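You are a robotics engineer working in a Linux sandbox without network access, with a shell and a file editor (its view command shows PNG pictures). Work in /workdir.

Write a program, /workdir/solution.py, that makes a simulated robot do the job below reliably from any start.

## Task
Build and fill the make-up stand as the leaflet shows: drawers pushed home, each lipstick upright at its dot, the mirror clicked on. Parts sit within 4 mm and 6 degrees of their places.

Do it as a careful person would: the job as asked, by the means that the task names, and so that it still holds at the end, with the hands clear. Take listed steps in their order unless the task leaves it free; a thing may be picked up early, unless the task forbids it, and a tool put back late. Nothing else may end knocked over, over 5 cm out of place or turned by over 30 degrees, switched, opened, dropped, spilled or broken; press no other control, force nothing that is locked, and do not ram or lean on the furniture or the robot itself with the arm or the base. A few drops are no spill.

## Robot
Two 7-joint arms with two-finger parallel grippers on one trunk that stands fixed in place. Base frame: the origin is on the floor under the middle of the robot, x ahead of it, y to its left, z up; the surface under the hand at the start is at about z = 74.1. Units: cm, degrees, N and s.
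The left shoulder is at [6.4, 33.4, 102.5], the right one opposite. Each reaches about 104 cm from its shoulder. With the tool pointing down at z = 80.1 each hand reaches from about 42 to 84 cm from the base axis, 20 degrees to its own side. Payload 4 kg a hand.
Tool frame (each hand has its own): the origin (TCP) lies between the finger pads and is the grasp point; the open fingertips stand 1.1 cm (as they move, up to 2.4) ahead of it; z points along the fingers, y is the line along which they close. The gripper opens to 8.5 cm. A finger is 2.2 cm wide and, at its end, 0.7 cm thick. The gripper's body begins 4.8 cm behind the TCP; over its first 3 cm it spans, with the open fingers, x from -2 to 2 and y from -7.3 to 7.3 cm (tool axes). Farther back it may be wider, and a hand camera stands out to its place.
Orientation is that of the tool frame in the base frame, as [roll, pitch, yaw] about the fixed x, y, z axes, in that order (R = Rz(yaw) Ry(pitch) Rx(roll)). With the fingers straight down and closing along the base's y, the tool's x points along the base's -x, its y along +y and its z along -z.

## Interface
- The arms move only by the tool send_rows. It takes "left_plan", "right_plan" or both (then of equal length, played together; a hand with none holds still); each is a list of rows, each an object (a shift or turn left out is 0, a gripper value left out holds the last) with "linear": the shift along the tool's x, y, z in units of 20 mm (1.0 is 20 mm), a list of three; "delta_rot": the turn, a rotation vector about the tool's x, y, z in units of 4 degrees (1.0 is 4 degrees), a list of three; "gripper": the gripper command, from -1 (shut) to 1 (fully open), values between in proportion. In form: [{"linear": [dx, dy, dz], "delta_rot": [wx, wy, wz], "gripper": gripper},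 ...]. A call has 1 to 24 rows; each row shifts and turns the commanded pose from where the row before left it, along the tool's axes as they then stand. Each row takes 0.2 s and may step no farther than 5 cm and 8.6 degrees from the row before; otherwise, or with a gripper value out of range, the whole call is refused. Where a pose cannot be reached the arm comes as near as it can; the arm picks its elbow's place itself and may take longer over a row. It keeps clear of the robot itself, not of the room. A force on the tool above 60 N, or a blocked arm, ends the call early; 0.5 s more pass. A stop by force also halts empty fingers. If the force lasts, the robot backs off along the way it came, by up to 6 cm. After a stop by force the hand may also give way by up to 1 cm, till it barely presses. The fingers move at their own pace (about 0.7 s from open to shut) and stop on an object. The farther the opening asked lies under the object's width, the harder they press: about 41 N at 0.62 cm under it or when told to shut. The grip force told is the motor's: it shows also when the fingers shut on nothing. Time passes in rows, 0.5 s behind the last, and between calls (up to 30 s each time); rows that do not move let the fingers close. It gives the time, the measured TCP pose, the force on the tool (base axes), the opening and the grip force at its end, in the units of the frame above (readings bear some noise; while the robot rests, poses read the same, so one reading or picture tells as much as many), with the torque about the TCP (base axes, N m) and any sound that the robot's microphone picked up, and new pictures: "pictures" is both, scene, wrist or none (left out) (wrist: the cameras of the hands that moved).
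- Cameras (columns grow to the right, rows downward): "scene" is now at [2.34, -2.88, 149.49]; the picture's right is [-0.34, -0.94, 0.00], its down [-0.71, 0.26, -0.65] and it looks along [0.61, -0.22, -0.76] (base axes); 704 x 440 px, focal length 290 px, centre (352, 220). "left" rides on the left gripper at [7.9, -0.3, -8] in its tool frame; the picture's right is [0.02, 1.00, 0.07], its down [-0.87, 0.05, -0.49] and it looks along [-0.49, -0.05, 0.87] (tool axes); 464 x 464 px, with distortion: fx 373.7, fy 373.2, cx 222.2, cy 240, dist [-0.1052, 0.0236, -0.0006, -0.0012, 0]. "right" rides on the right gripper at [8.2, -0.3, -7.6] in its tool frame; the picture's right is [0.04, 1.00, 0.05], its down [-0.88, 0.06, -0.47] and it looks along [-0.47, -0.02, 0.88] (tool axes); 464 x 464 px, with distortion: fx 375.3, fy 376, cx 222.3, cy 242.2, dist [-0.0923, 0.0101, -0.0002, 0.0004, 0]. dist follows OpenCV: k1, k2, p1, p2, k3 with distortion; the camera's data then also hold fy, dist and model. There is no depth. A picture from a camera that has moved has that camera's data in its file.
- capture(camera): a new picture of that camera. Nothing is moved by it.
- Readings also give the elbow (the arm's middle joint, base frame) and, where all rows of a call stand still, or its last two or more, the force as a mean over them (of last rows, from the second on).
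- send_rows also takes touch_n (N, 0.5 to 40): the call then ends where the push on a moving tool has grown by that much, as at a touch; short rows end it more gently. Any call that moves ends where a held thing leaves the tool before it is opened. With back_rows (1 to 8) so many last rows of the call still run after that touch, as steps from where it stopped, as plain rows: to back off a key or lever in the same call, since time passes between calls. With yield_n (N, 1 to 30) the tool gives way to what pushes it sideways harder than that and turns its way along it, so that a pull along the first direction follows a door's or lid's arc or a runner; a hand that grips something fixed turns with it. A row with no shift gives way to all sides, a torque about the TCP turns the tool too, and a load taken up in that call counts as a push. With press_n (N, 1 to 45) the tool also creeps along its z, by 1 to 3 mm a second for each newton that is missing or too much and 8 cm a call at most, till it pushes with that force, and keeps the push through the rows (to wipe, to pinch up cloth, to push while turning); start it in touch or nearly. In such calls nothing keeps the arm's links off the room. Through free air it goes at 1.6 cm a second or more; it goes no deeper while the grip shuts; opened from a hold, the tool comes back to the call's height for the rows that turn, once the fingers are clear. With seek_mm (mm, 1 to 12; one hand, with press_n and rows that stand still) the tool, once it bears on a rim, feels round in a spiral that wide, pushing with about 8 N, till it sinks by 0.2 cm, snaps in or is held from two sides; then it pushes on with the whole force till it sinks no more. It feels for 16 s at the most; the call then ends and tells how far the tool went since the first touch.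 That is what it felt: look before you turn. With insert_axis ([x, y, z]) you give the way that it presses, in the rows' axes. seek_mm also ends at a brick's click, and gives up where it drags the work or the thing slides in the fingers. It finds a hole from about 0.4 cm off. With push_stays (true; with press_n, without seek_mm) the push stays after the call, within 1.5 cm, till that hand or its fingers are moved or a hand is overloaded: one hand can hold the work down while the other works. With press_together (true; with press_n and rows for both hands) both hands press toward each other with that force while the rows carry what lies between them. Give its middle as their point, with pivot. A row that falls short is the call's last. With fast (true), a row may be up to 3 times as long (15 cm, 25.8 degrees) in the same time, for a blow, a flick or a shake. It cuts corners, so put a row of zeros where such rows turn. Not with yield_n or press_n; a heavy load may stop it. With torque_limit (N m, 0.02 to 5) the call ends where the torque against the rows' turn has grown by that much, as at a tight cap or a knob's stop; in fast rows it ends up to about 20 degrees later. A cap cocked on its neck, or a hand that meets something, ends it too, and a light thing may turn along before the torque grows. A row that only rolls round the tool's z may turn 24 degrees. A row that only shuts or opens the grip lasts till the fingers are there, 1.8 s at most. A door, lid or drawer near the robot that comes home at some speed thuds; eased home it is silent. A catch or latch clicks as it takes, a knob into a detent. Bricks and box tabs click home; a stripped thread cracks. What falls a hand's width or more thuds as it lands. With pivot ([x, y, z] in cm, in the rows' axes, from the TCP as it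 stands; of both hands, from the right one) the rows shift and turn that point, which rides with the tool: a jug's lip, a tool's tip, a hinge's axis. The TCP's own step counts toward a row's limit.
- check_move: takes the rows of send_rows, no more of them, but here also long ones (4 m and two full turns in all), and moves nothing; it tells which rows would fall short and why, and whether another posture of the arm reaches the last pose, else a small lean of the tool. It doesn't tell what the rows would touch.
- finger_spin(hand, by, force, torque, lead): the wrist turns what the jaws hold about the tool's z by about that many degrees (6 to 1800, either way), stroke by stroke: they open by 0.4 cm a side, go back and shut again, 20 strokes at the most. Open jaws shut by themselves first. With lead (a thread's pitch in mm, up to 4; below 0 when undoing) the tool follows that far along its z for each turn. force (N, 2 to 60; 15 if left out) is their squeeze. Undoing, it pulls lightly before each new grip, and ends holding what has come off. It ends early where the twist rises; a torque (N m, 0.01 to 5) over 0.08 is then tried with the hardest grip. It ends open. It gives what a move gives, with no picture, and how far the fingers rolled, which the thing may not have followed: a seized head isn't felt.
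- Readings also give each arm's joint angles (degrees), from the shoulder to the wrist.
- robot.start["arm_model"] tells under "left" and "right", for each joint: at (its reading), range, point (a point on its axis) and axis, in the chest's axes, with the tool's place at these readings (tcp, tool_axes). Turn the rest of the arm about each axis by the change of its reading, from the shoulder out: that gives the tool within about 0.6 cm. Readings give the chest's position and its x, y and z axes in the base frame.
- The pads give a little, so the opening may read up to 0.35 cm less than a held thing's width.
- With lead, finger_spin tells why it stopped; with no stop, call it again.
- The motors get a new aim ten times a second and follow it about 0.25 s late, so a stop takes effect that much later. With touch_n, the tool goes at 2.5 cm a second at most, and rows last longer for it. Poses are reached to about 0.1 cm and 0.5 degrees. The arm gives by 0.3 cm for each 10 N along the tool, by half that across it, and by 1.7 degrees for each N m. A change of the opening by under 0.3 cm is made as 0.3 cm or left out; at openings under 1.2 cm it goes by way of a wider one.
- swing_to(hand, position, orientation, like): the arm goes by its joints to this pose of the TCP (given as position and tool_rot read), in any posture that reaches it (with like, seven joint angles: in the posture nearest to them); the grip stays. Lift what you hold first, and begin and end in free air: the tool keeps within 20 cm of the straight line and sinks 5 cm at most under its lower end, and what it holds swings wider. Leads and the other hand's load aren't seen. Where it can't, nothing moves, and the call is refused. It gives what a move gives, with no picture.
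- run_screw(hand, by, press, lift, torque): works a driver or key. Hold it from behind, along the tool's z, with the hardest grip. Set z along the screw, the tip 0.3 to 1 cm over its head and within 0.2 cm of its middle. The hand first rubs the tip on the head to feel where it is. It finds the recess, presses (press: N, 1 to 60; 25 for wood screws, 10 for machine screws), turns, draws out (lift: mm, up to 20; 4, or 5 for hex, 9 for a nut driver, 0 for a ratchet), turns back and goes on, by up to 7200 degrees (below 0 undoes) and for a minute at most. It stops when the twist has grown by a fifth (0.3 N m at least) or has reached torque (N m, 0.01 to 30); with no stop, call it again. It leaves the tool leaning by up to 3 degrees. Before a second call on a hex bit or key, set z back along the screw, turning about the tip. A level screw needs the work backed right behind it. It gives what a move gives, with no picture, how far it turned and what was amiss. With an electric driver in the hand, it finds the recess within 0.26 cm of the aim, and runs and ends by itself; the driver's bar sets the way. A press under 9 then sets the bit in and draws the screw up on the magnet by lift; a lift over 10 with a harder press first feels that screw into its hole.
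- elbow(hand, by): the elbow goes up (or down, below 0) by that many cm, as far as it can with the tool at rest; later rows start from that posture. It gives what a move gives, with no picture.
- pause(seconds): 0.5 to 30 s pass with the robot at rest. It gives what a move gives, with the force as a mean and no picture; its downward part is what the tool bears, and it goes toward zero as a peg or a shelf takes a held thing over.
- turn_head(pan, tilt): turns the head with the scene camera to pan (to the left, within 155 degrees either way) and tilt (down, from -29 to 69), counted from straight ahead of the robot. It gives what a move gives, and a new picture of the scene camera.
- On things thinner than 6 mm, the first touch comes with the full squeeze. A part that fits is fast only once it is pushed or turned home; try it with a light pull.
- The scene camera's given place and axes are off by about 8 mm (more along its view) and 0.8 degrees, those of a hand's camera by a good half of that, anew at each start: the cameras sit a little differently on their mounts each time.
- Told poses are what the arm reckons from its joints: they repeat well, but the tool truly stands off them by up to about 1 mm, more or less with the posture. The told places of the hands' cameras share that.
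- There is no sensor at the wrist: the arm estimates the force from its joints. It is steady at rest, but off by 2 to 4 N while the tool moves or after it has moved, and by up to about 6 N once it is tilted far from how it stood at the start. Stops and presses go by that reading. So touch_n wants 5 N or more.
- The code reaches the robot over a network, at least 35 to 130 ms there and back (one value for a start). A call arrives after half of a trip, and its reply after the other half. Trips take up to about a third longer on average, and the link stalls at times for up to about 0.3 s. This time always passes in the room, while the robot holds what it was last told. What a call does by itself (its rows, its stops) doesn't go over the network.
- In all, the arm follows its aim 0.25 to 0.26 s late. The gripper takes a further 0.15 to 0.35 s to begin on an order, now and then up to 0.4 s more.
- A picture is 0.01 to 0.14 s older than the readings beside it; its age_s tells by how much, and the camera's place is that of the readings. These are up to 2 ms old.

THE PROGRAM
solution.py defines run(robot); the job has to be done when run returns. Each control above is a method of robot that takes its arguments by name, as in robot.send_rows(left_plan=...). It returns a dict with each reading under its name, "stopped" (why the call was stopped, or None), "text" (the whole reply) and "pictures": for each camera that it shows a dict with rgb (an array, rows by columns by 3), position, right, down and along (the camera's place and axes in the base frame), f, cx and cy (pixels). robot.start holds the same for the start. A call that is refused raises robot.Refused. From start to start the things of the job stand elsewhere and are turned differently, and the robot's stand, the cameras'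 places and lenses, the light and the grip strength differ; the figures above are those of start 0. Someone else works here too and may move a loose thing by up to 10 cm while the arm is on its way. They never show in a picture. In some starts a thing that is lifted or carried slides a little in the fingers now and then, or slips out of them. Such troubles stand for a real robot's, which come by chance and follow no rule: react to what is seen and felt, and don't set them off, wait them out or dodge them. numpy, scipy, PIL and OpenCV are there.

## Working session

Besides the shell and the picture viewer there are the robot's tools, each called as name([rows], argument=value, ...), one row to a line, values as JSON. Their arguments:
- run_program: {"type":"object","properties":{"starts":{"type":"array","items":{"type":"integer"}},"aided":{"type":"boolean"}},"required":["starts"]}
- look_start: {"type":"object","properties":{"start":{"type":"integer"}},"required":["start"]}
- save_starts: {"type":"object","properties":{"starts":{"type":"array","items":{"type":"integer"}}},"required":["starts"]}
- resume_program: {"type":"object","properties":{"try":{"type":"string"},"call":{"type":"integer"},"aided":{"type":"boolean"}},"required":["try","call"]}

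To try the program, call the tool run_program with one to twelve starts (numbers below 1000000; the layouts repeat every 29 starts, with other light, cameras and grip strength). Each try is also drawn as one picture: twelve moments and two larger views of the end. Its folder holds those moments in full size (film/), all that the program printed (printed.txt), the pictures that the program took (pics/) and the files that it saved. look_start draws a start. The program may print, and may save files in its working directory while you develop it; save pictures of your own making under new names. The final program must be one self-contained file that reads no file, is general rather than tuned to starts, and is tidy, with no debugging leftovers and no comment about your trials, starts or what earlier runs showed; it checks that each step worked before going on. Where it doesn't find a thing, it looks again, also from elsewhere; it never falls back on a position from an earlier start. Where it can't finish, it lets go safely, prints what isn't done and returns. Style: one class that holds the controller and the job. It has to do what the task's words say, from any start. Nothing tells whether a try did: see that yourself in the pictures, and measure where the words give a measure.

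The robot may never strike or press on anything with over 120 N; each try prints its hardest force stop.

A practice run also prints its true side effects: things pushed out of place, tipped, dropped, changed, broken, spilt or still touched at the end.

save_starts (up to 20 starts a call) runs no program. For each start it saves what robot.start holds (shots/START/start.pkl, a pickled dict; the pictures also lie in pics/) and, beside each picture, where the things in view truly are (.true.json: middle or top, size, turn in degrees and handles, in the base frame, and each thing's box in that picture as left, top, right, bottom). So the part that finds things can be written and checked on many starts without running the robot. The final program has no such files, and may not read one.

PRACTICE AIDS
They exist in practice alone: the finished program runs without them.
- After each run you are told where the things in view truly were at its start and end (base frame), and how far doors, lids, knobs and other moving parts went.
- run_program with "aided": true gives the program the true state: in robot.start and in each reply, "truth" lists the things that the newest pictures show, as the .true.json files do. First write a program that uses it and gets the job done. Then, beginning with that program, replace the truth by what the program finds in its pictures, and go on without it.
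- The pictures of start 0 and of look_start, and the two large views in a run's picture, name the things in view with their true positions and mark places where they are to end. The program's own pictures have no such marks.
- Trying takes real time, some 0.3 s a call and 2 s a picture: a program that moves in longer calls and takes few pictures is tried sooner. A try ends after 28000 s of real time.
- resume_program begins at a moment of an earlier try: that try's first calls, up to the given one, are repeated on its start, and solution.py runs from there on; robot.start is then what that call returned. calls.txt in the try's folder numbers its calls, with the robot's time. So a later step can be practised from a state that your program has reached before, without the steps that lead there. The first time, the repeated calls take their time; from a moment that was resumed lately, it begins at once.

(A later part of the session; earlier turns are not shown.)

```bash
cd /workdir && cat build.py t_find.py dev.py | head -120; grep -n "NUDGE =" src/*.py; grep -n "NUDGE" runs/*start52/printed.txt | head
```

```text
import glob,sys,re
src=''.join(open(f).read() for f in sorted(glob.glob('/workdir/src/[a-y]_*.py')) if 't_mot' not in f)
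if 'final' in sys.argv:
    src=''.join(l for l in src.splitlines(True) if not l.rstrip().endswith('#D'))+'\n\ndef run(robot):\n    StandBuilder(robot).run()\n'
else:
    entry=(sys.argv[1:] or ['run'])[0]
    src+=open('/workdir/src/z_log.py').read()+(open('/workdir/extra.py').read() if entry!='run' else '')+f'''

def run(robot):
    LOG.file = open('log.txt', 'w'); LOG.t0 = time.time()
    if robot.start.get('time_s', 1) > 0:
        builder = StandBuilder.__new__(StandBuilder); path = min(open('/workdir/resume.txt').read().split(), key=lambda f: abs(pickle.load(open(f, 'rb'))['state']['time_s'] - robot.start['time_s']))
        builder.__dict__.update(pickle.load(open(path, 'rb')), robot=Recorder(robot), troubles=(RuntimeError, LookupError, ValueError, robot.Refused)); log('resumed', path)
        LOG.calls = int(path.split('_')[-1][:-4]) if 'state_' in path else 0
    else:
        builder = StandBuilder(Recorder(robot))
    try:
        builder.{entry}()
    except Exception:
        log(traceback.format_exc()); print(traceback.format_exc()[-120:])
    print('calls', LOG.calls, 'real', round(time.time() - LOG.t0))
'''
open('/workdir/solution.py','w').write(src); compile(src,'solution.py','exec'); print(len(src.splitlines()),'lines')
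import dev
from dev import *
def at(run,call):
    """builder at a saved point with the present kinds"""
    d=pickle.load(open(f'/workdir/runs/{run}/state_{call}.pkl','rb')); p=StandBuilder.__new__(StandBuilder); p.__dict__.update(d); s=p.scale; p.kinds=all_kinds(); p.scale=1.; p.resize(s); p.robot=None; p.awkward=[]; p.pushes=[]
    p.__dict__.setdefault('bounds',ConvexHull(np.vstack([p.obstacles()]+[(shoulder(h),p.parks[h][:3,3]) for h in SIDES])[:,:2]).equations)
    for t in p.things+p.lost: t.shape=p.kinds[t.name].shape
    return p
def views(p,run,a,b): return [v for v in tape_views(p,run,b) if v.call>a]
import glob,pickle,time,sys
for _f in sorted(glob.glob('/workdir/src/[a-e]_*.py')): exec(compile(open(_f).read(),_f,'exec'))
open('/tmp/cls.py','w').write(''.join(open(f).read() for f in sorted(glob.glob('/workdir/src/[f-m]_*.py'))))
for _f in ('/tmp/cls.py','/workdir/src/z_log.py'): exec(compile(open(_f).read(),_f,'exec'))
def wire(im,view,body,F,k=1,col=(0,255,255)):
    C=camera_of(view)
    for P in apply(F,body.corners):
        if apply(inverse(C),P)[:,2].min()>1: cv2.polylines(im,[cv2.convexHull((project(view,C,P)*k).astype(np.int32))],True,col,1,cv2.LINE_AA)
def sheet(ims,cols,f='/workdir/v/a.jpg'):
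    ims=list(ims)
    while len(ims)%cols: ims.append(0*ims[0])
    cv2.imwrite(f,np.vstack([np.hstack(ims[i:i+cols]) for i in range(0,len(ims),cols)]),[1,92])
def ray(v,u):
    K=np.array([[v.focal[0],0,v.centre[0]],[0,v.focal[1],v.centre[1]],[0,0,1]])
    x=cv2.undistortPoints(np.array([[u]],float),K,np.array(v.lens,float))[0,0];C=camera_of(v);return C[:3,3],unit(C[:3,:3]@np.r_[x,1])
def plan_map(p,extra=()):
    im=cv2.cvtColor(np.uint8(p.table*110),8)
    def put(P,col):
        c=np.clip(np.rint((P[:,:2]-GRID_ORIGIN)/CELL).astype(int),0,np.array(GRID_CELLS)-1); im[c[:,0],c[:,1]]=col
    put(p.holders,(0,0,255))
    for t in p.things: put(apply(p.where(t),t.shape.skin),{'post':(0,255,0),'mirror':(255,0,255)}.get(t.name,(0,255,255)))
    for P,col in extra: put(P,col)
    return im[::-1,::-1].copy()
from tape import tape
class Replay:
    """plays back a recorded run; raises EOFError where the calls differ"""
    class Refused(Exception): pass
    def __init__(self,run):
        self.T=tape(run); self.i=0; self.start=self.dec(self.T[0][2])
    def dec(self,r): return dict(r,pictures={k:dict(p,rgb=cv2.imdecode(p['rgb'],1)) for k,p in r['pictures'].items()})
    def __getattr__(self,name):
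        def call(**kw):
            self.i+=1; LOG.calls=self.i
            if self.i>=len(self.T) or self.T[self.i][0]!=name: raise EOFError((self.i,name))
            return self.dec(self.T[self.i][2])
        return call
def tape_views(p,run,upto=9999):
    """all views of a run, made for builder p"""
    R=Replay(run); out=[]; keep=p.state,p.robot; p.robot=R
    for i,(n,kw,r) in enumerate(R.T[:upto+1]):
        if n=='capture': R.i=i-1; v=p.picture(kw['camera']); v.call=i; out.append(v)
        else: p.state=r
    p.state,p.robot=keep; return out
def world(run):
    R=Replay(run); p=StandBuilder(R); p.__dict__.update(pickle.load(open(glob.glob(f'/workdir/runs/{run}*/world.pkl')[0],'rb'))); return p
def old_world(i):
    import vt
    D=vt.survey(i,'010' if i in (9,25) else '011'); p=StandBuilder(Record(start=D[0])); p.__dict__.update(pickle.load(open(f'/workdir/w/{i}.pkl','rb'))); V=[]
    for s in D[1:]:
        p.state=s; p.robot.capture=lambda camera: p.state; V+=[p.picture(h) for h in SIDES]
    return p,V
def crops(p,V,t,centre=None,half=None,n=8,size=200,draw=True):
    """zoomed crops of a thing in the views that show it"""
    c=apply(placed(t,V[0]),t.shape.centre if centre is None else centre); half=half or t.shape.radius*1.1; out=[]
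    for v in sorted(V,key=lambda v:norm(v.told[:3,3]-c)):
        if t.hand: c=apply(placed(t,v),t.shape.centre if centre is None else centre)
        C=camera_of(v,t)
        if inside(v,project(v,C,c)) and visible(v,c[None],[])[0] or t.hand:
            u=project(v,C,c); r=half*v.focal[0]/norm(C[:3,3]-c); k=size/2/r
            M=np.array([[k,0,size/2-k*u[0]],[0,k,size/2-k*u[1]]]); im=cv2.warpAffine(np.uint8(255*(v.rgb[:,:,::-1]/255)**.8),M,(size,size),flags=cv2.INTER_CUBIC)
            for s in sightings([v],[t],p.things) if draw else ():
                match(s,1.)
                for q,o,w in zip(s.pixels,s.offsets,s.strength): cv2.circle(im,tuple(np.rint((M@np.r_[q,1])*8).astype(int).tolist()),8,(0,255,0) if abs(o)<1.2 and w>.4 else (0,0,255),-1,cv2.LINE_AA,3)
            out.append(im)
    return (out+[np.zeros((size,size,3),np.uint8)]*n)[:n]
def offline(i,run):
    p=StandBuilder(Replay(run)); p.__dict__.update(pickle.load(open(f'/workdir/w/{i}.pkl','rb'))); return p,tape_views(p,run,60)
def ready(f):
    """a builder from a saved world, with the present kinds, as after the survey"""
    d=pickle.load(open(f,'rb')); p=StandBuilder.__new__(StandBuilder); p.__dict__.update(d); s=p.scale; p.kinds=all_kinds(); p.scale=1.; p.resize(s)
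    p.things=[t for t in p.things if t]
    for t in p.things: t.shape=p.kinds[t.name].shape
    p.holders=p.holders[KDTree([item.pose[:2, 3] for item in p.things if p.kinds[item.name].stance[2, 3]]).query(p.holders[:,:2])[0] < 6]
    p.stand=[]; p.pushes=[]; p.awkward=[]; p.way=p.plan=None; p.lost=[]; p.heard=''; p.dots_read=False
    for t in p.things: t.stays=False; t.place=None
    if 'margins' not in d:
        patch=cv2.fillConvexPoly(0*p.table,cv2.convexHull(np.int32(cells_of(p.obstacles(p.loose('leaflet')))).T[:,::-1].copy()),1); p.margins=CELL*cv2.distanceTransform(patch|p.table&cv2.dilate(patch,np.ones((70,70))),cv2.DIST_L2,3)
    p.size_grips(); p.stand=[p.base]; p.places=[]; p.lay_out_places(); p.settled=False; return p
def draw_plan(p,way=(),k=3.2):
    im=np.zeros((int(75*k),int(150*k),3),np.uint8); px=lambda P:np.int32(np.c_[(80-P[:,1])*k,(105-P[:,0])*k])
    for u in px(GRID_ORIGIN+CELL*np.argwhere(p.margins>0)): cv2.circle(im,tuple(u.tolist()),1,(60,60,60),-1)
    for t,P in p.floor_plan():
        for u in px(P): cv2.circle(im,tuple(u.tolist()),1,(0,0,255) if not t else (255,150,255) if p.movable(t) else (0,200,200),-1)
    for F,col in zip([p.base.pose]+list(way[-1:]),((255,255,255),(0,255,0))):
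        for A in (FOOTPRINT,FORECOURT): cv2.polylines(im,[px(apply(F,np.array([(A[0,i],A[1,j],0) for i,j in ((0,0),(0,1),(1,1),(1,0))])*p.scale))],True,col,2 if A is FOOTPRINT else 1)
    for h in SIDES: cv2.circle(im,tuple(px(shoulder(h)[None])[0].tolist()),int(70*k),(255,120,0))
    return im
def load_fits(run):
src/f_move.py:14:NUDGE = 6.  # how far a thing is pushed that cannot be gripped where it lies
```

```bash
cd /workdir && cat src/f_move*.py src/h_hold*.py src/i_plan*.py
```

```text
# ---------------------------------------------------------------- the controller and the job

ATTEMPTS = 7  # at each step
WIDE_OPEN = 8.5
TALLEST = 13.  # of the parts
STAND_OFF = 7.  # from how far back the hand closes in on a part
HOVER = 3.5  # how high above its seat a part is measured; it may hang lower in the fingers than is known
IN_STAND = np.array([.15, .15, .15, 2, 2, 2])  # how far a pose may be off: three shifts and three turns
ARM_ERROR = np.array([.06, .06, .06, .1, .1, .1])
HANDOVER = 22.  # what passing a part from hand to hand costs, against strained joints and tight gaps
DRAWN_OUT, ON_LEDGE, AT_MOUTH = 14.4, 13.2, 12.1  # how far from home a drawer is clear of the base, the deck and the uprights
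NUDGE = 6.  # how far a thing is pushed that cannot be gripped where it lies
RELEASES = (3., 5.)  # how far from home a drawer may be let go
LEDGES = (.5, 1.4, 3., 5.45, 7.3, 8.1, 10.1)  # the heights of the things on which a part may come to lie
FOUND = .43  # edge support times colour match from which a thing counts as seen
SURE = .5  # edge support from which a measurement counts
GAZES = np.array([turn(Z, bearing) @ turn(X, -90 - dip) @ turn(Z, roll)  # ways for a camera to face
                  for bearing in range(0, 360, 20) for dip in (25, 40, 57, 75) for roll in range(0, 360, 30)])


class StandBuilder:
    def __init__(self, robot):
        self.robot, self.state = robot, robot.start
        self.troubles = RuntimeError, LookupError, ValueError, robot.Refused
        self.aims = {hand: self.tool(hand) for hand in SIDES}
        self.mounts = {hand: Record(pose=pose(), told=inverse(self.tool(hand)) @ told_camera(robot.start['pictures'][hand]))
                       for hand in SIDES}
        self.parks = {hand: shift(44, 44 * side, 108) @ FINGERS_DOWN for hand, side in SIDES.items()}
        self.kinds = all_kinds()
        self.scale, self.height = 1., 74.  # of the kit and of the table; both are measured in the survey
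        self.things = []  # all that has been found
        self.stand = []  # the parts that sit in their places
        self.holders = np.zeros((0, 3))  # points on the dark rack, block and plate that the parts come in
        self.places = []
        self.pushes = []  # the poses of the shut fingers on a drawer's knob
        self.table = self.margins = None  # maps of the table top, and of how far each cell lies within its usable part
        self.bounds = np.zeros((1, 3))  # the edges of the area that the robot and the job take up
        self.awkward = []  # hands, each with a pose that it could not get to
        self.lost = []  # things that have to be found again
        self.heard, self.dots_read = '', False
        self.base = self.way = self.plan = None

    # ------------------------------------------------------------ moving

    def tool(self, hand):
        axes = Rotation.from_euler('xyz', self.state[hand + '_tool_rot'], degrees=True).as_matrix()
        return pose(self.state[hand + '_position'], axes)

    def opening(self, hand):
        return self.state[hand + '_opening']

    def joints(self, hand):
        return np.array(self.state[hand + '_joint angles'])

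    def held(self, hand):
        return [item for item in self.things if item.hand == hand]

    def where(self, item):
        return self.tool(item.hand) @ item.pose if item.hand else item.pose

    def play(self, paths, opening=None, **options):
        """Leads hands through lists of poses; tells whether they were stopped as the options ask."""
        count, plans = max(map(len, paths.values())), {}
        grip = {} if opening is None else {'gripper': float(np.clip(2 * opening / WIDE_OPEN - 1, -1, 1))}
        for hand, path in paths.items():
            path = [self.aims[hand]] + path + path[-1:] * (count - len(path))
            plans[hand + '_plan'], self.aims[hand] = rows_through(path, **grip), path[-1]
        for first in range(0, count, 24):
            self.state = self.robot.send_rows(**{key: rows[first:first + 24] for key, rows in plans.items()}, **options)
            self.heard += str(self.state.get('heard', ''))
            if self.state['stopped'] or any(apart(path[:first + 24][-1], self.tool(hand))[0] > 4 for hand, path in paths.items()):
                break
        log_play(self, paths, opening, options)  #D
        for hand in paths:
            distance, angle = apart(self.aims[hand], self.tool(hand))
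            if self.state['stopped'] or 'press_n' in options or distance > .6 or angle > 2.5:
                self.aims[hand] = self.tool(hand)
        if self.state['stopped'] and (not options or 'left the tool' in self.state['stopped']):
            raise RuntimeError(self.state['stopped'].split(';')[0])
        return bool(self.state['stopped'])

    def move(self, hand, *stops, step=2., **options):
        """Short straight moves that end at rest."""
        return self.play({hand: straight([self.aims[hand], *stops], step) + [stops[-1]]}, **options)

    def set_opening(self, hand, opening):
        self.play({hand: [self.aims[hand]] * 2}, opening)

    def obstacles(self, without=()):
        """Points on all that stands on the table; a panel in the rack leans aside for a finger, so it counts as thinner."""
        clouds = [self.holders]
        for item in excluding(self.things, without):
            give = .33 * (item.name in PANELS) * len(excluding([item], self.stand))
            clouds += [] if item.hand else [apply(item.pose, item.shape.skin - item.shape.normals * [give, give, 0])]
        return np.vstack(clouds)

    def hand_points(self, hand):
        """Points on a hand and on what it holds."""
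        return np.vstack([apply(self.tool(hand), hand_shape(round(self.opening(hand), 1), True).skin)]
                         + [apply(self.where(item), item.shape.skin) for item in self.held(hand)])

    def clearance(self, body, frames, points, enough):
        """The least distance of a shape, at any of the poses, from the points and from the table.
        Until all parts are found, they may stand anywhere on it."""
        centres = np.array([apply(frame, body.centre) for frame in frames])
        reach, floor = body.radius + enough, self.height + TALLEST * (not self.stand)
        points = points[((points > centres.min(0) - reach) & (points < centres.max(0) + reach)).all(1)]
        return min(min(gap_to(body, frame, points, enough), apply(frame, body.corners)[..., 2].min() - floor) for frame in frames)

    def room(self, hand, tool, points, enough=3.):
        """The clearance of a hand as it is now, with what it holds, at a tool pose."""
        load = [(hand_shape(round(self.opening(hand), 1)), tool)] + [(item.shape, tool @ item.pose) for item in self.held(hand)]
        return min(self.clearance(body, [frame], points, enough) for body, frame in load)

    def arm_gap(self, hand, tools):
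        """How near an arm and its load come to the other arm and its load, or to crossing it, at any of the tool poses."""
        def balls(side, poses):
            loads = [np.c_[apply(tool @ item.pose, spread_out(item.shape.corners.reshape(-1, 3), 10)), np.ones(10)]
                     for item in self.held(side) for tool in poses]
            return np.vstack([arm_balls(side, poses)] + loads)

        other = self.tool(OTHER[hand])
        return min(ball_gap(balls(hand, tools), balls(OTHER[hand], [other])), *SIDES[hand] * (wrists(tools) - wrists(other))[:, 1])

    def overreach(self, tools):
        """How far each tool pose takes hand or wrist out to where there may be a wall or, low down, somebody's things."""
        points = np.array([np.asarray(tools)[:, :3, 3], wrists(tools)])
        beyond = (points[..., :2] @ self.bounds[:, :2].T + self.bounds[:, 2]).max(2)
        return (beyond - np.interp(points[..., 2] - self.height, (22, 30), (3, 10))).max(0, initial=0)

    def strain(self, hand, tools, spare=2.):
        """A cost for each tool pose: for joints near their limits, a spinning wrist, overreach and a wrist that comes near
        the other shoulder; infinite out of reach."""
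        margin = ease(hand, tools)
        spin = abs(posture(hand, tools)[:, 6] - self.joints(hand)[6])
        costs = .02 * np.maximum(28 - margin, 0) ** 2 + .02 * spin + .25 * self.overreach(tools) ** 2
        costs += 3 * np.maximum(23 - norm(wrists(tools) - shoulder(OTHER[hand]), axis=1), 0)
        costs += sum(40 * np.exp(-norm((tools - tool) * [2, 2, 2, .1], axis=(1, 2)) ** 2) for side, tool in self.awkward if side == hand)
        return np.where((margin > spare) & (wrists(tools)[:, 0] > 18), costs, np.inf)

    def plan_travel(self, hand, goal, shunning, feasible=lambda path: True):
        """The lowest feasible way to a pose that keeps clear of everything on the table and, if shunning, of the other arm."""
        start, points, best = self.aims[hand], self.obstacles(), (48 if goal is self.parks[hand] else 30, None)
        if shunning:
            points = np.vstack([points, self.hand_points(OTHER[hand])])
        rooms = np.array([self.room(hand, end, points) for end in (start, goal)])
        climbs = (0, .5, 1) if self.held(hand) else (1, .5, 0)  # the share of the height that is gained at once
        for back, rise, lean, climb in itertools.product((0, 9), (0, 3, 6, 10, 15, 21, 28), (0, 25), climbs):
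            first, last = (drawn_in(hand, end @ shift(z=-back)) if back else end for end in (start, goal))
            level = min(max(first[2, 3], last[2, 3]) + rise, self.height + 38)
            stops = [shift(z=share * max(level - end[2, 3], 0)) @ end for end, share in ((first, climb), (last, 1))]
            stops = [drawn_in(hand, pose(stop[:3, 3], (turn(Y, -lean) @ stop)[:3, :3])) for stop in stops]
            path = route(hand, self.joints(hand), [start, first, stops[0]], [stops[1], last, goal]) + [goal]
            fault = drawbacks = max(-ease(hand, path).min(), 0) + max(self.overreach(path).max() - self.overreach([start, goal]).max(), 0)
            if shunning:
                fault = drawbacks = drawbacks + max(min(self.arm_gap(hand, [start, goal]), 0) - self.arm_gap(hand, path), 0)
            for tool in straight([start] + path, 2.3):
                if fault < best[0]:
                    ways = norm(tool[:3, 3] - [start[:3, 3], goal[:3, 3]], axis=1)
                    wanted, sag = min(2.5, *(rooms - .4 + .1 * ways)), min(1.5, *.15 * ways) * len(self.held(hand))
                    fault = max(fault, drawbacks + 20 * (wanted - self.room(hand, shift(z=-sag) @ tool, points)))
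            if fault < best[0] and feasible(path):
                best = fault, path
            if best[0] <= 2 + back:
                break
        log('travel fault', hand, best[0], *(['ease', ease(hand, best[1]).min(), posture(hand, best[1])[ease(hand, best[1]).argmin()].round(), ease(hand, best[1]).argmin(), len(best[1]), 'over', self.overreach(best[1]).max()] if best[1] else []), start, goal) if best[0] > 2 else None  #D
        if not best[1] or rooms[1] < .1:
            raise RuntimeError(f'there is no free way for the {hand} arm')
        return best[1]

    def cross(self, hand, goal, later, yielding):
        """Takes a hand to a pose stretch by stretch, with the elbow kept up, as the plan supposes."""
        def feasible(poses):
            rows = rows_through([self.aims[hand]] + poses[::-1 - len(poses) // 24][::-1])
            return 'fall short' not in self.robot.check_move(**{hand + '_plan': rows})['text']

        shunning, flipped = yielding or self.held(OTHER[hand]), self.joints(hand)[5] < 0
        path = self.plan_travel(hand, goal, shunning)
        if not shunning and self.arm_gap(hand, path + list(later)) < 5:
            self.park(OTHER[hand])
        if not feasible(path):
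            log('TANGLED', hand, self.joints(hand), goal)  #D
            if not shunning:
                self.park(OTHER[hand])
            path = self.plan_travel(hand, goal, shunning, feasible)
        for stretch in np.array_split(np.array(path), 1 + len(path) // 12):
            laboured = self.held(hand) and norm((stretch[:, :3, 3] - shoulder(hand))[:, :2], axis=1).max() > 80
            self.move(hand, *stretch, step=1. if laboured else 4.7)
            distance, angle = apart(self.tool(hand), stretch[-1])
            if not flipped and abs(posture(hand, stretch)[-1] - self.joints(hand))[3:].max() > 30:
                log('ELBOW', hand, self.joints(hand).round(), posture(hand, stretch)[-1].round())  #D
                self.state = self.robot.elbow(hand=hand, by=20)
            if distance > .8 or angle > 2.5 or self.joints(hand)[5] < 0 and not flipped:
                log('ASTRAY', hand, distance, angle, self.joints(hand).round(), goal)  #D
                raise RuntimeError(f'the {hand} arm did not follow its way')
        if distance > .25:
            self.aims[hand] = self.tool(hand)

    def travel(self, hand, goal, later=(), yielding=False):
        """Moves through free air; unless this arm is yielding, the other makes way for it and for the poses that come later."""
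        if self.joints(hand)[5] < 0:  # a flipped wrist is bent back high above the table
            log('UNFLIP', hand, self.joints(hand).round())  #D
            self.cross(hand, tool_in_posture(hand, np.r_[0, 10, 0, 110, self.joints(hand)[4:] * [1, 0, 1] - 30 * Y]), (), yielding)
            self.play({hand: swept(hand, self.joints(hand), np.r_[self.joints(hand)[:5], 35, self.joints(hand)[6]])})
        self.awkward.append((hand, goal))  # until the hand is there
        self.cross(hand, goal, later, yielding)
        self.awkward.pop()

    def park(self, hand):
        """Takes an arm out of the way, and unwinds its shoulder if that has turned round."""
        if apart(self.tool(hand), self.parks[hand])[0] > 2:
            self.travel(hand, self.parks[hand], yielding=True)
        if abs(self.joints(hand)[0]) > 100:
            log('UNWIND', hand, self.joints(hand))  #D
            with contextlib.suppress(self.robot.Refused):
                self.state = self.robot.swing_to(hand=hand, position=self.state[hand + '_position'],
                                                 orientation=self.state[hand + '_tool_rot'],
                                                 like=posture(hand, [self.tool(hand)])[0].tolist())
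                self.aims[hand] = self.tool(hand)
            log('UNWOUND', hand, self.joints(hand), self.tool(hand), self.state['text'][:300])  #D

    def park_both(self):
        hands = sorted(SIDES, key=lambda side: len(self.held(side)))
        with contextlib.suppress(RuntimeError):  # the other arm may have to go first
            self.park(hands[0])
        for hand in hands[::-1]:
            self.park(hand)

    # ------------------------------------------------------------ measuring

    def measure(self, views, items, spreads, riders=()):
        """Fits things to close views, as the first view's arm reckons, and returns the support of each.
        The riders are fixed to the last thing, and help to place it if it is the base."""
        carrier = items[-1]
        seats = [inverse(carrier.pose) @ rider.pose for rider in riders]

        def edges_of(item):
            for rider, seat in zip(riders, seats):
                rider.pose = carrier.pose @ seat
            helpers = sightings(views, riders if item is self.base else (), self.things)
            return sightings(views, [item], self.things) + [riding(seen, item) for seen in helpers]

        free = [(item, self.spread(item, spread), item.pose) for item, spread in zip(items, spreads)]
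        for item, spread, _ in free:
            search(edges_of(item), item, spread, lambda seen: leverage(seen, placed(seen.subject, seen.view)))
        errors = [(view.error, ARM_ERROR, pose()) for view in views[1:]]
        for tolerances in ((3, 2, 1.5), (1.2, 1, .8, .8)):
            adjust(sum(map(edges_of, items), []), free + errors, tolerances)
        shares = [support(edges_of(item))[0] for item in items]
        log('measure', *[w for (i, _, p), s in zip(free, shares) for w in (i.name, s, difference(p, i.pose))], *[difference(pose(), v.error.pose) for v in views[1:]])  #D
        log_fit(self, items[0].name.split()[0], views, items)  #D
        return shares

    def best_guess(self, views, item, guesses, spread):
        """Puts a thing at the guess that the views bear out best. The first has the benefit of the doubt, and a held thing
        cannot gain by slipping out of sight."""
        trials, others, expected = [], excluding(self.things, [item]), 1.
        for guess in guesses:
            item.pose = guess
            if not trials or not self.overlaps(item, others):
                result = fit(item, views, self.spread(item, spread), others)
                expected += result.amount * bool(item.hand and not trials)
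                weight = result.amount / (result.amount + 8) * min(result.amount / expected, 1) ** .5
                trials.append((result.support * weight + .04 * (not trials), item.pose))
        item.pose = max(trials, key=first_of)[1]

    def landmark(self):
        """The part by which the whole stand is placed: the deck once it is on, else the base."""
        return [part for part in self.stand if part.name in ('base', 'deck')][-1]

    def measure_at_stand(self, views, items, spreads, doubt=1):
        """Measures things together with the stand, and returns the support of each."""
        landmark, before = self.landmark(), [part.pose for part in self.stand + items]
        riders, spread = excluding(self.stand, items + [landmark]), [.2 * doubt, .2 * doubt, .05, .1, .1, .8 * doubt]
        *shares, share = self.measure(views, items + [landmark], spreads + [spread], riders)
        if share < SURE - .05:
            for part, frame in zip(self.stand + items, before):
                part.pose = frame
            raise RuntimeError('the stand is not where it was')
        for panel in riders if landmark is self.base and self.plan and not self.plan.failures else ():
            result = fit(Record(**vars(panel)), views, [.05, .05, .05, 1, 1, .5], excluding(self.things, [panel]))
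            if result.support < .33 and result.amount > 20:
                raise RuntimeError(f'the {panel.name} may have left its slot')
        return shares

    def shift_stand(self, change):
        for part in self.stand:
            part.pose = change @ part.pose

    def both_views(self, hand, part, up_to=(99, 99, 99)):
        """A picture of a part, up to these limits, by the hand that works on it, and one from the side by the other hand."""
        tool = self.tool(hand)
        points = apply(self.where(part), spread_out(part.shape.skin[(part.shape.skin < up_to).all(1)], 60))
        own_ray = unit(points.mean(0) - (tool @ self.mounts[hand].told)[:3, 3])
        across = (self.where(part) if part.name == 'drawer' else tool)[:3, 1]

        def dislike(rays):
            return 14 * (1 - abs(rays @ across)) + 20 * (rays @ own_ray) ** 2

        views = [self.picture(hand)] + self.look_at(points, 20 + part.shape.radius, dislike, [OTHER[hand]])
        if not self.held(hand) and support(sightings(views, [part], self.things))[1] < 4 * part.shape.radius:
            log('SECOND LOOK', support(sightings(views, [part], self.things))[1])  #D
            views += self.look_at(points, 20 + part.shape.radius, lambda rays: 0, [hand])
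        return views

    # ------------------------------------------------------------ planning grips

    def size_grips(self):
        """Gives each grip its tool pose in the part's frame, and keeps those in which only the pads touch the part."""
        for kind in self.kinds.values():
            sized = []
            for grip in kind.grips:
                width = grip.width * self.scale
                frame = pose(grip.point * self.scale) @ grip.axes @ shift(z=grip.reach - fingertip(width))
                points = apply(inverse(frame), kind.shape.skin)
                beyond = (abs(points[:, 1]) > width / 2 + .06) | (points[:, 2] < -4.2)
                if gap_to(hand_shape(round(width, 1)), pose(), points[beyond], 1) > .25:
                    sized.append(Record(**{**vars(grip), 'width': width, 'frame': frame}))
            kind.grips = sized
        for grip in PUSHES:
            frame = pose(grip.point * self.scale) @ grip.axes @ shift(z=1 - fingertip(0))
            for _ in range(6):
                frame = shift(y=gap_to(hand_shape(0.), frame, self.kinds['drawer'].shape.skin, 9)) @ frame
            self.pushes.append(Record(frame=frame, cost=grip.cost + .002 * grip.lean ** 2))

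    def hold_costs(self, hand, tools):
        tilts = np.degrees(np.arccos(np.clip(-tools[:, 2, 2], -1, 1)))
        near = (tilts < 72) & (norm(wrists(tools) - shoulder(hand), axis=1) < UPPER_ARM + FOREARM)
        costs = np.full(len(tools), np.inf)
        if near.any():
            costs[near] = self.strain(hand, tools[near]) + .002 * tilts[near] ** 2
        return costs

    def holds(self, part, hand, places, grip):
        """The ways for a hand to reach a part with one grip at any of the places, the cheapest first."""
        turns = self.kinds[part.name].turns
        poses = (np.array(places)[:, None] @ turns).reshape(-1, 4, 4)
        costs = self.hold_costs(hand, poses @ grip.frame) + grip.cost / 2
        return [Record(hand=hand, grip=grip, pose=poses[i], place=i // len(turns), turned=turns[i % len(turns)], cost=costs[i])
                for i in np.argsort(costs) if costs[i] < np.inf]

    def present_holds(self, part, places):
        """The ways to bring a held part to any of the places, as it now lies in the fingers."""
        return self.holds(part, part.hand, places, Record(**{**vars(part.grip), 'frame': inverse(part.pose), 'cost': 0}))

    def fit_hand(self, part, frame, grip, points, rises=(0, 2.5, 5)):
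        """What it costs to have the hand on a part at a pose, and the opening to come and go with."""
        tool = frame @ grip.frame
        shut = self.clearance(hand_shape(round(grip.width, 1)), [shift(z=rise) @ tool for rise in rises], points, 1.5)
        best = -1., None
        for play in (1.2, .7, .35, .27, .17) if shut > .08 else ():
            opening = round(min(grip.width + 2 * play, WIDE_OPEN), 1)
            body, way_in = hand_shape(opening), [tool @ shift(z=-back) for back in (0, 1.5, 3.5, STAND_OFF)]
            around = self.clearance(body, way_in, points, 1.5)
            own = max(self.clearance(body, way_in, apply(frame, part.shape.skin), play), .1 * bool(part.hand))
            best = max(best, (min(around, shut, 1.3 * own), opening))
            if around > play and own > play / 2:
                break
        return (2.5 / best[0] - 1.6 if best[0] > .08 else np.inf), best[1]

    def best_hold(self, part, holds, points, limit=np.inf, extra=lambda hold: 0.):
        """The cheapest of the holds for which there is room, if it costs less than the limit."""
        best = None
        for hold in holds:
            if hold.cost >= limit:
                break
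            hold.cost += extra(hold)
            if hold.cost < limit:
                squeeze, hold.opening = self.fit_hand(part, hold.pose, hold.grip, points)
                hold.cost += squeeze
            if hold.cost < limit:
                best, limit = hold, hold.cost
        return best

    def plan_carry(self, part, places, extra=lambda hold: 0., limit=np.inf):
        """The best way for one hand to take a part to one of the places, or None; extra adds to the cost of the last hold."""
        points, best = self.obstacles([part]), None
        pairs = [(self.holds(part, hand, [part.pose], grip), self.holds(part, hand, places, grip))
                 for hand in SIDES for grip in self.kinds[part.name].grips]
        for takes, puts in sorted(filter(all, pairs), key=lambda pair: pair[0][0].cost + pair[1][0].cost):
            take = self.best_hold(part, takes, points, limit - puts[0].cost)
            put = take and self.best_hold(part, puts, points, limit - take.cost, extra)
            if put:
                limit = take.cost + put.cost
                best = Record(part=part, take=take, put=put, meeting=None, cost=limit, failures=0)
        log_plan(best, part)  #D
        return best

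    def plan_handover(self, part, places, extra=lambda hold: 0., limit=np.inf):
        """The best way to take a part with one hand and put it in one of the places with the other, or None."""
        kind, points, best = self.kinds[part.name], self.obstacles([part]), None
        takes, puts = ([hold for hand in SIDES for grip in kind.grips
                        for hold in [self.best_hold(part, self.holds(part, hand, poses, grip), points, limit - HANDOVER, more)]
                        if hold] for poses, more in (([part.pose], lambda hold: 0.), (places, extra)))
        pairs = [(take, put) for take in takes for put in puts if take.hand != put.hand]
        for take, put in sorted(pairs, key=lambda pair: pair[0].cost + pair[1].cost):
            cost = take.cost + put.cost + HANDOVER
            for turned in kind.turns[::max(kind.symmetry // 4, 1)] if cost + 6 < limit else ():
                meeting = self.plan_meeting(part, take, put, turned, points)
                if meeting and cost + meeting.cost < limit:
                    limit = cost + meeting.cost
                    best = Record(part=part, take=take, put=put, meeting=meeting, cost=limit, failures=0)
        log_plan(best, part)  #D
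        return best

    def plan_meeting(self, part, take, put, turned, points):
        """Where in the air two hands can both hold a part, as the hold of the second; None if they are in each other's way."""
        frames = {take.hand: take.grip.frame, put.hand: turned @ put.grip.frame}
        left, right = (apply(frames[hand], [(0, 0, 1), (0, 0, -6), (0, 0, -16)]) for hand in SIDES)
        if (norm(left - right, axis=1) < [2.4, 5.5, 11.5]).any():
            return None
        giver = np.vstack([apply(frames[take.hand], hand_shape(round(take.grip.width + play, 1), True).skin) for play in (0, 1.2)])
        opening = round(min(put.grip.width + 1.4, WIDE_OPEN), 1)
        gap = min(gap_to(hand_shape(opening), frames[put.hand] @ shift(z=-back), giver, 2.5) for back in (0, 3, STAND_OFF))
        if gap < .8:
            return None
        level = aligning(left[2] - right[2], Y)
        ahead = apply(level, (left + right)[0] - (left + right)[2])
        level = turn(Y, heading([-ahead[2], ahead[0]])) @ level @ pose(-(left + right)[0] / 2)
        choices = np.array(list(itertools.product((56, 48, 64), (0, -14, 14), (20, 28, 36), (0, -25, 25), (0, -25, -50), (0, -30, 30))))
        poses = np.array([shift(x, y, self.height + z) @ turn(Z, yaw) @ turn(Y, pitch) @ turn(X, roll)
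                          for x, y, z, roll, pitch, yaw in choices]) @ level
        costs = sum(self.strain(hand, poses @ frames[hand], 12) for hand in SIDES) + abs(choices - choices[0]) @ [0, .1, .3, .03, .03, .03]
        for index in np.argsort(costs)[:np.isfinite(costs).sum()]:
            bodies = [(part.shape, poses[index])] + [(hand_shape(WIDE_OPEN), poses[index] @ frames[hand]) for hand in SIDES]
            if all(self.clearance(body, [frame], points, 4) > 3.9 for body, frame in bodies):
                return Record(hand=put.hand, grip=put.grip, offered=poses[index], turned=turned, opening=opening,
                              cost=costs[index] / 2 + 8 / gap - 3.2)
        return None
```

```bash
cd /workdir && python build.py && ls runs | tail -3
```

```text
2582 lines
058_start153
058_start155
059_start155
```

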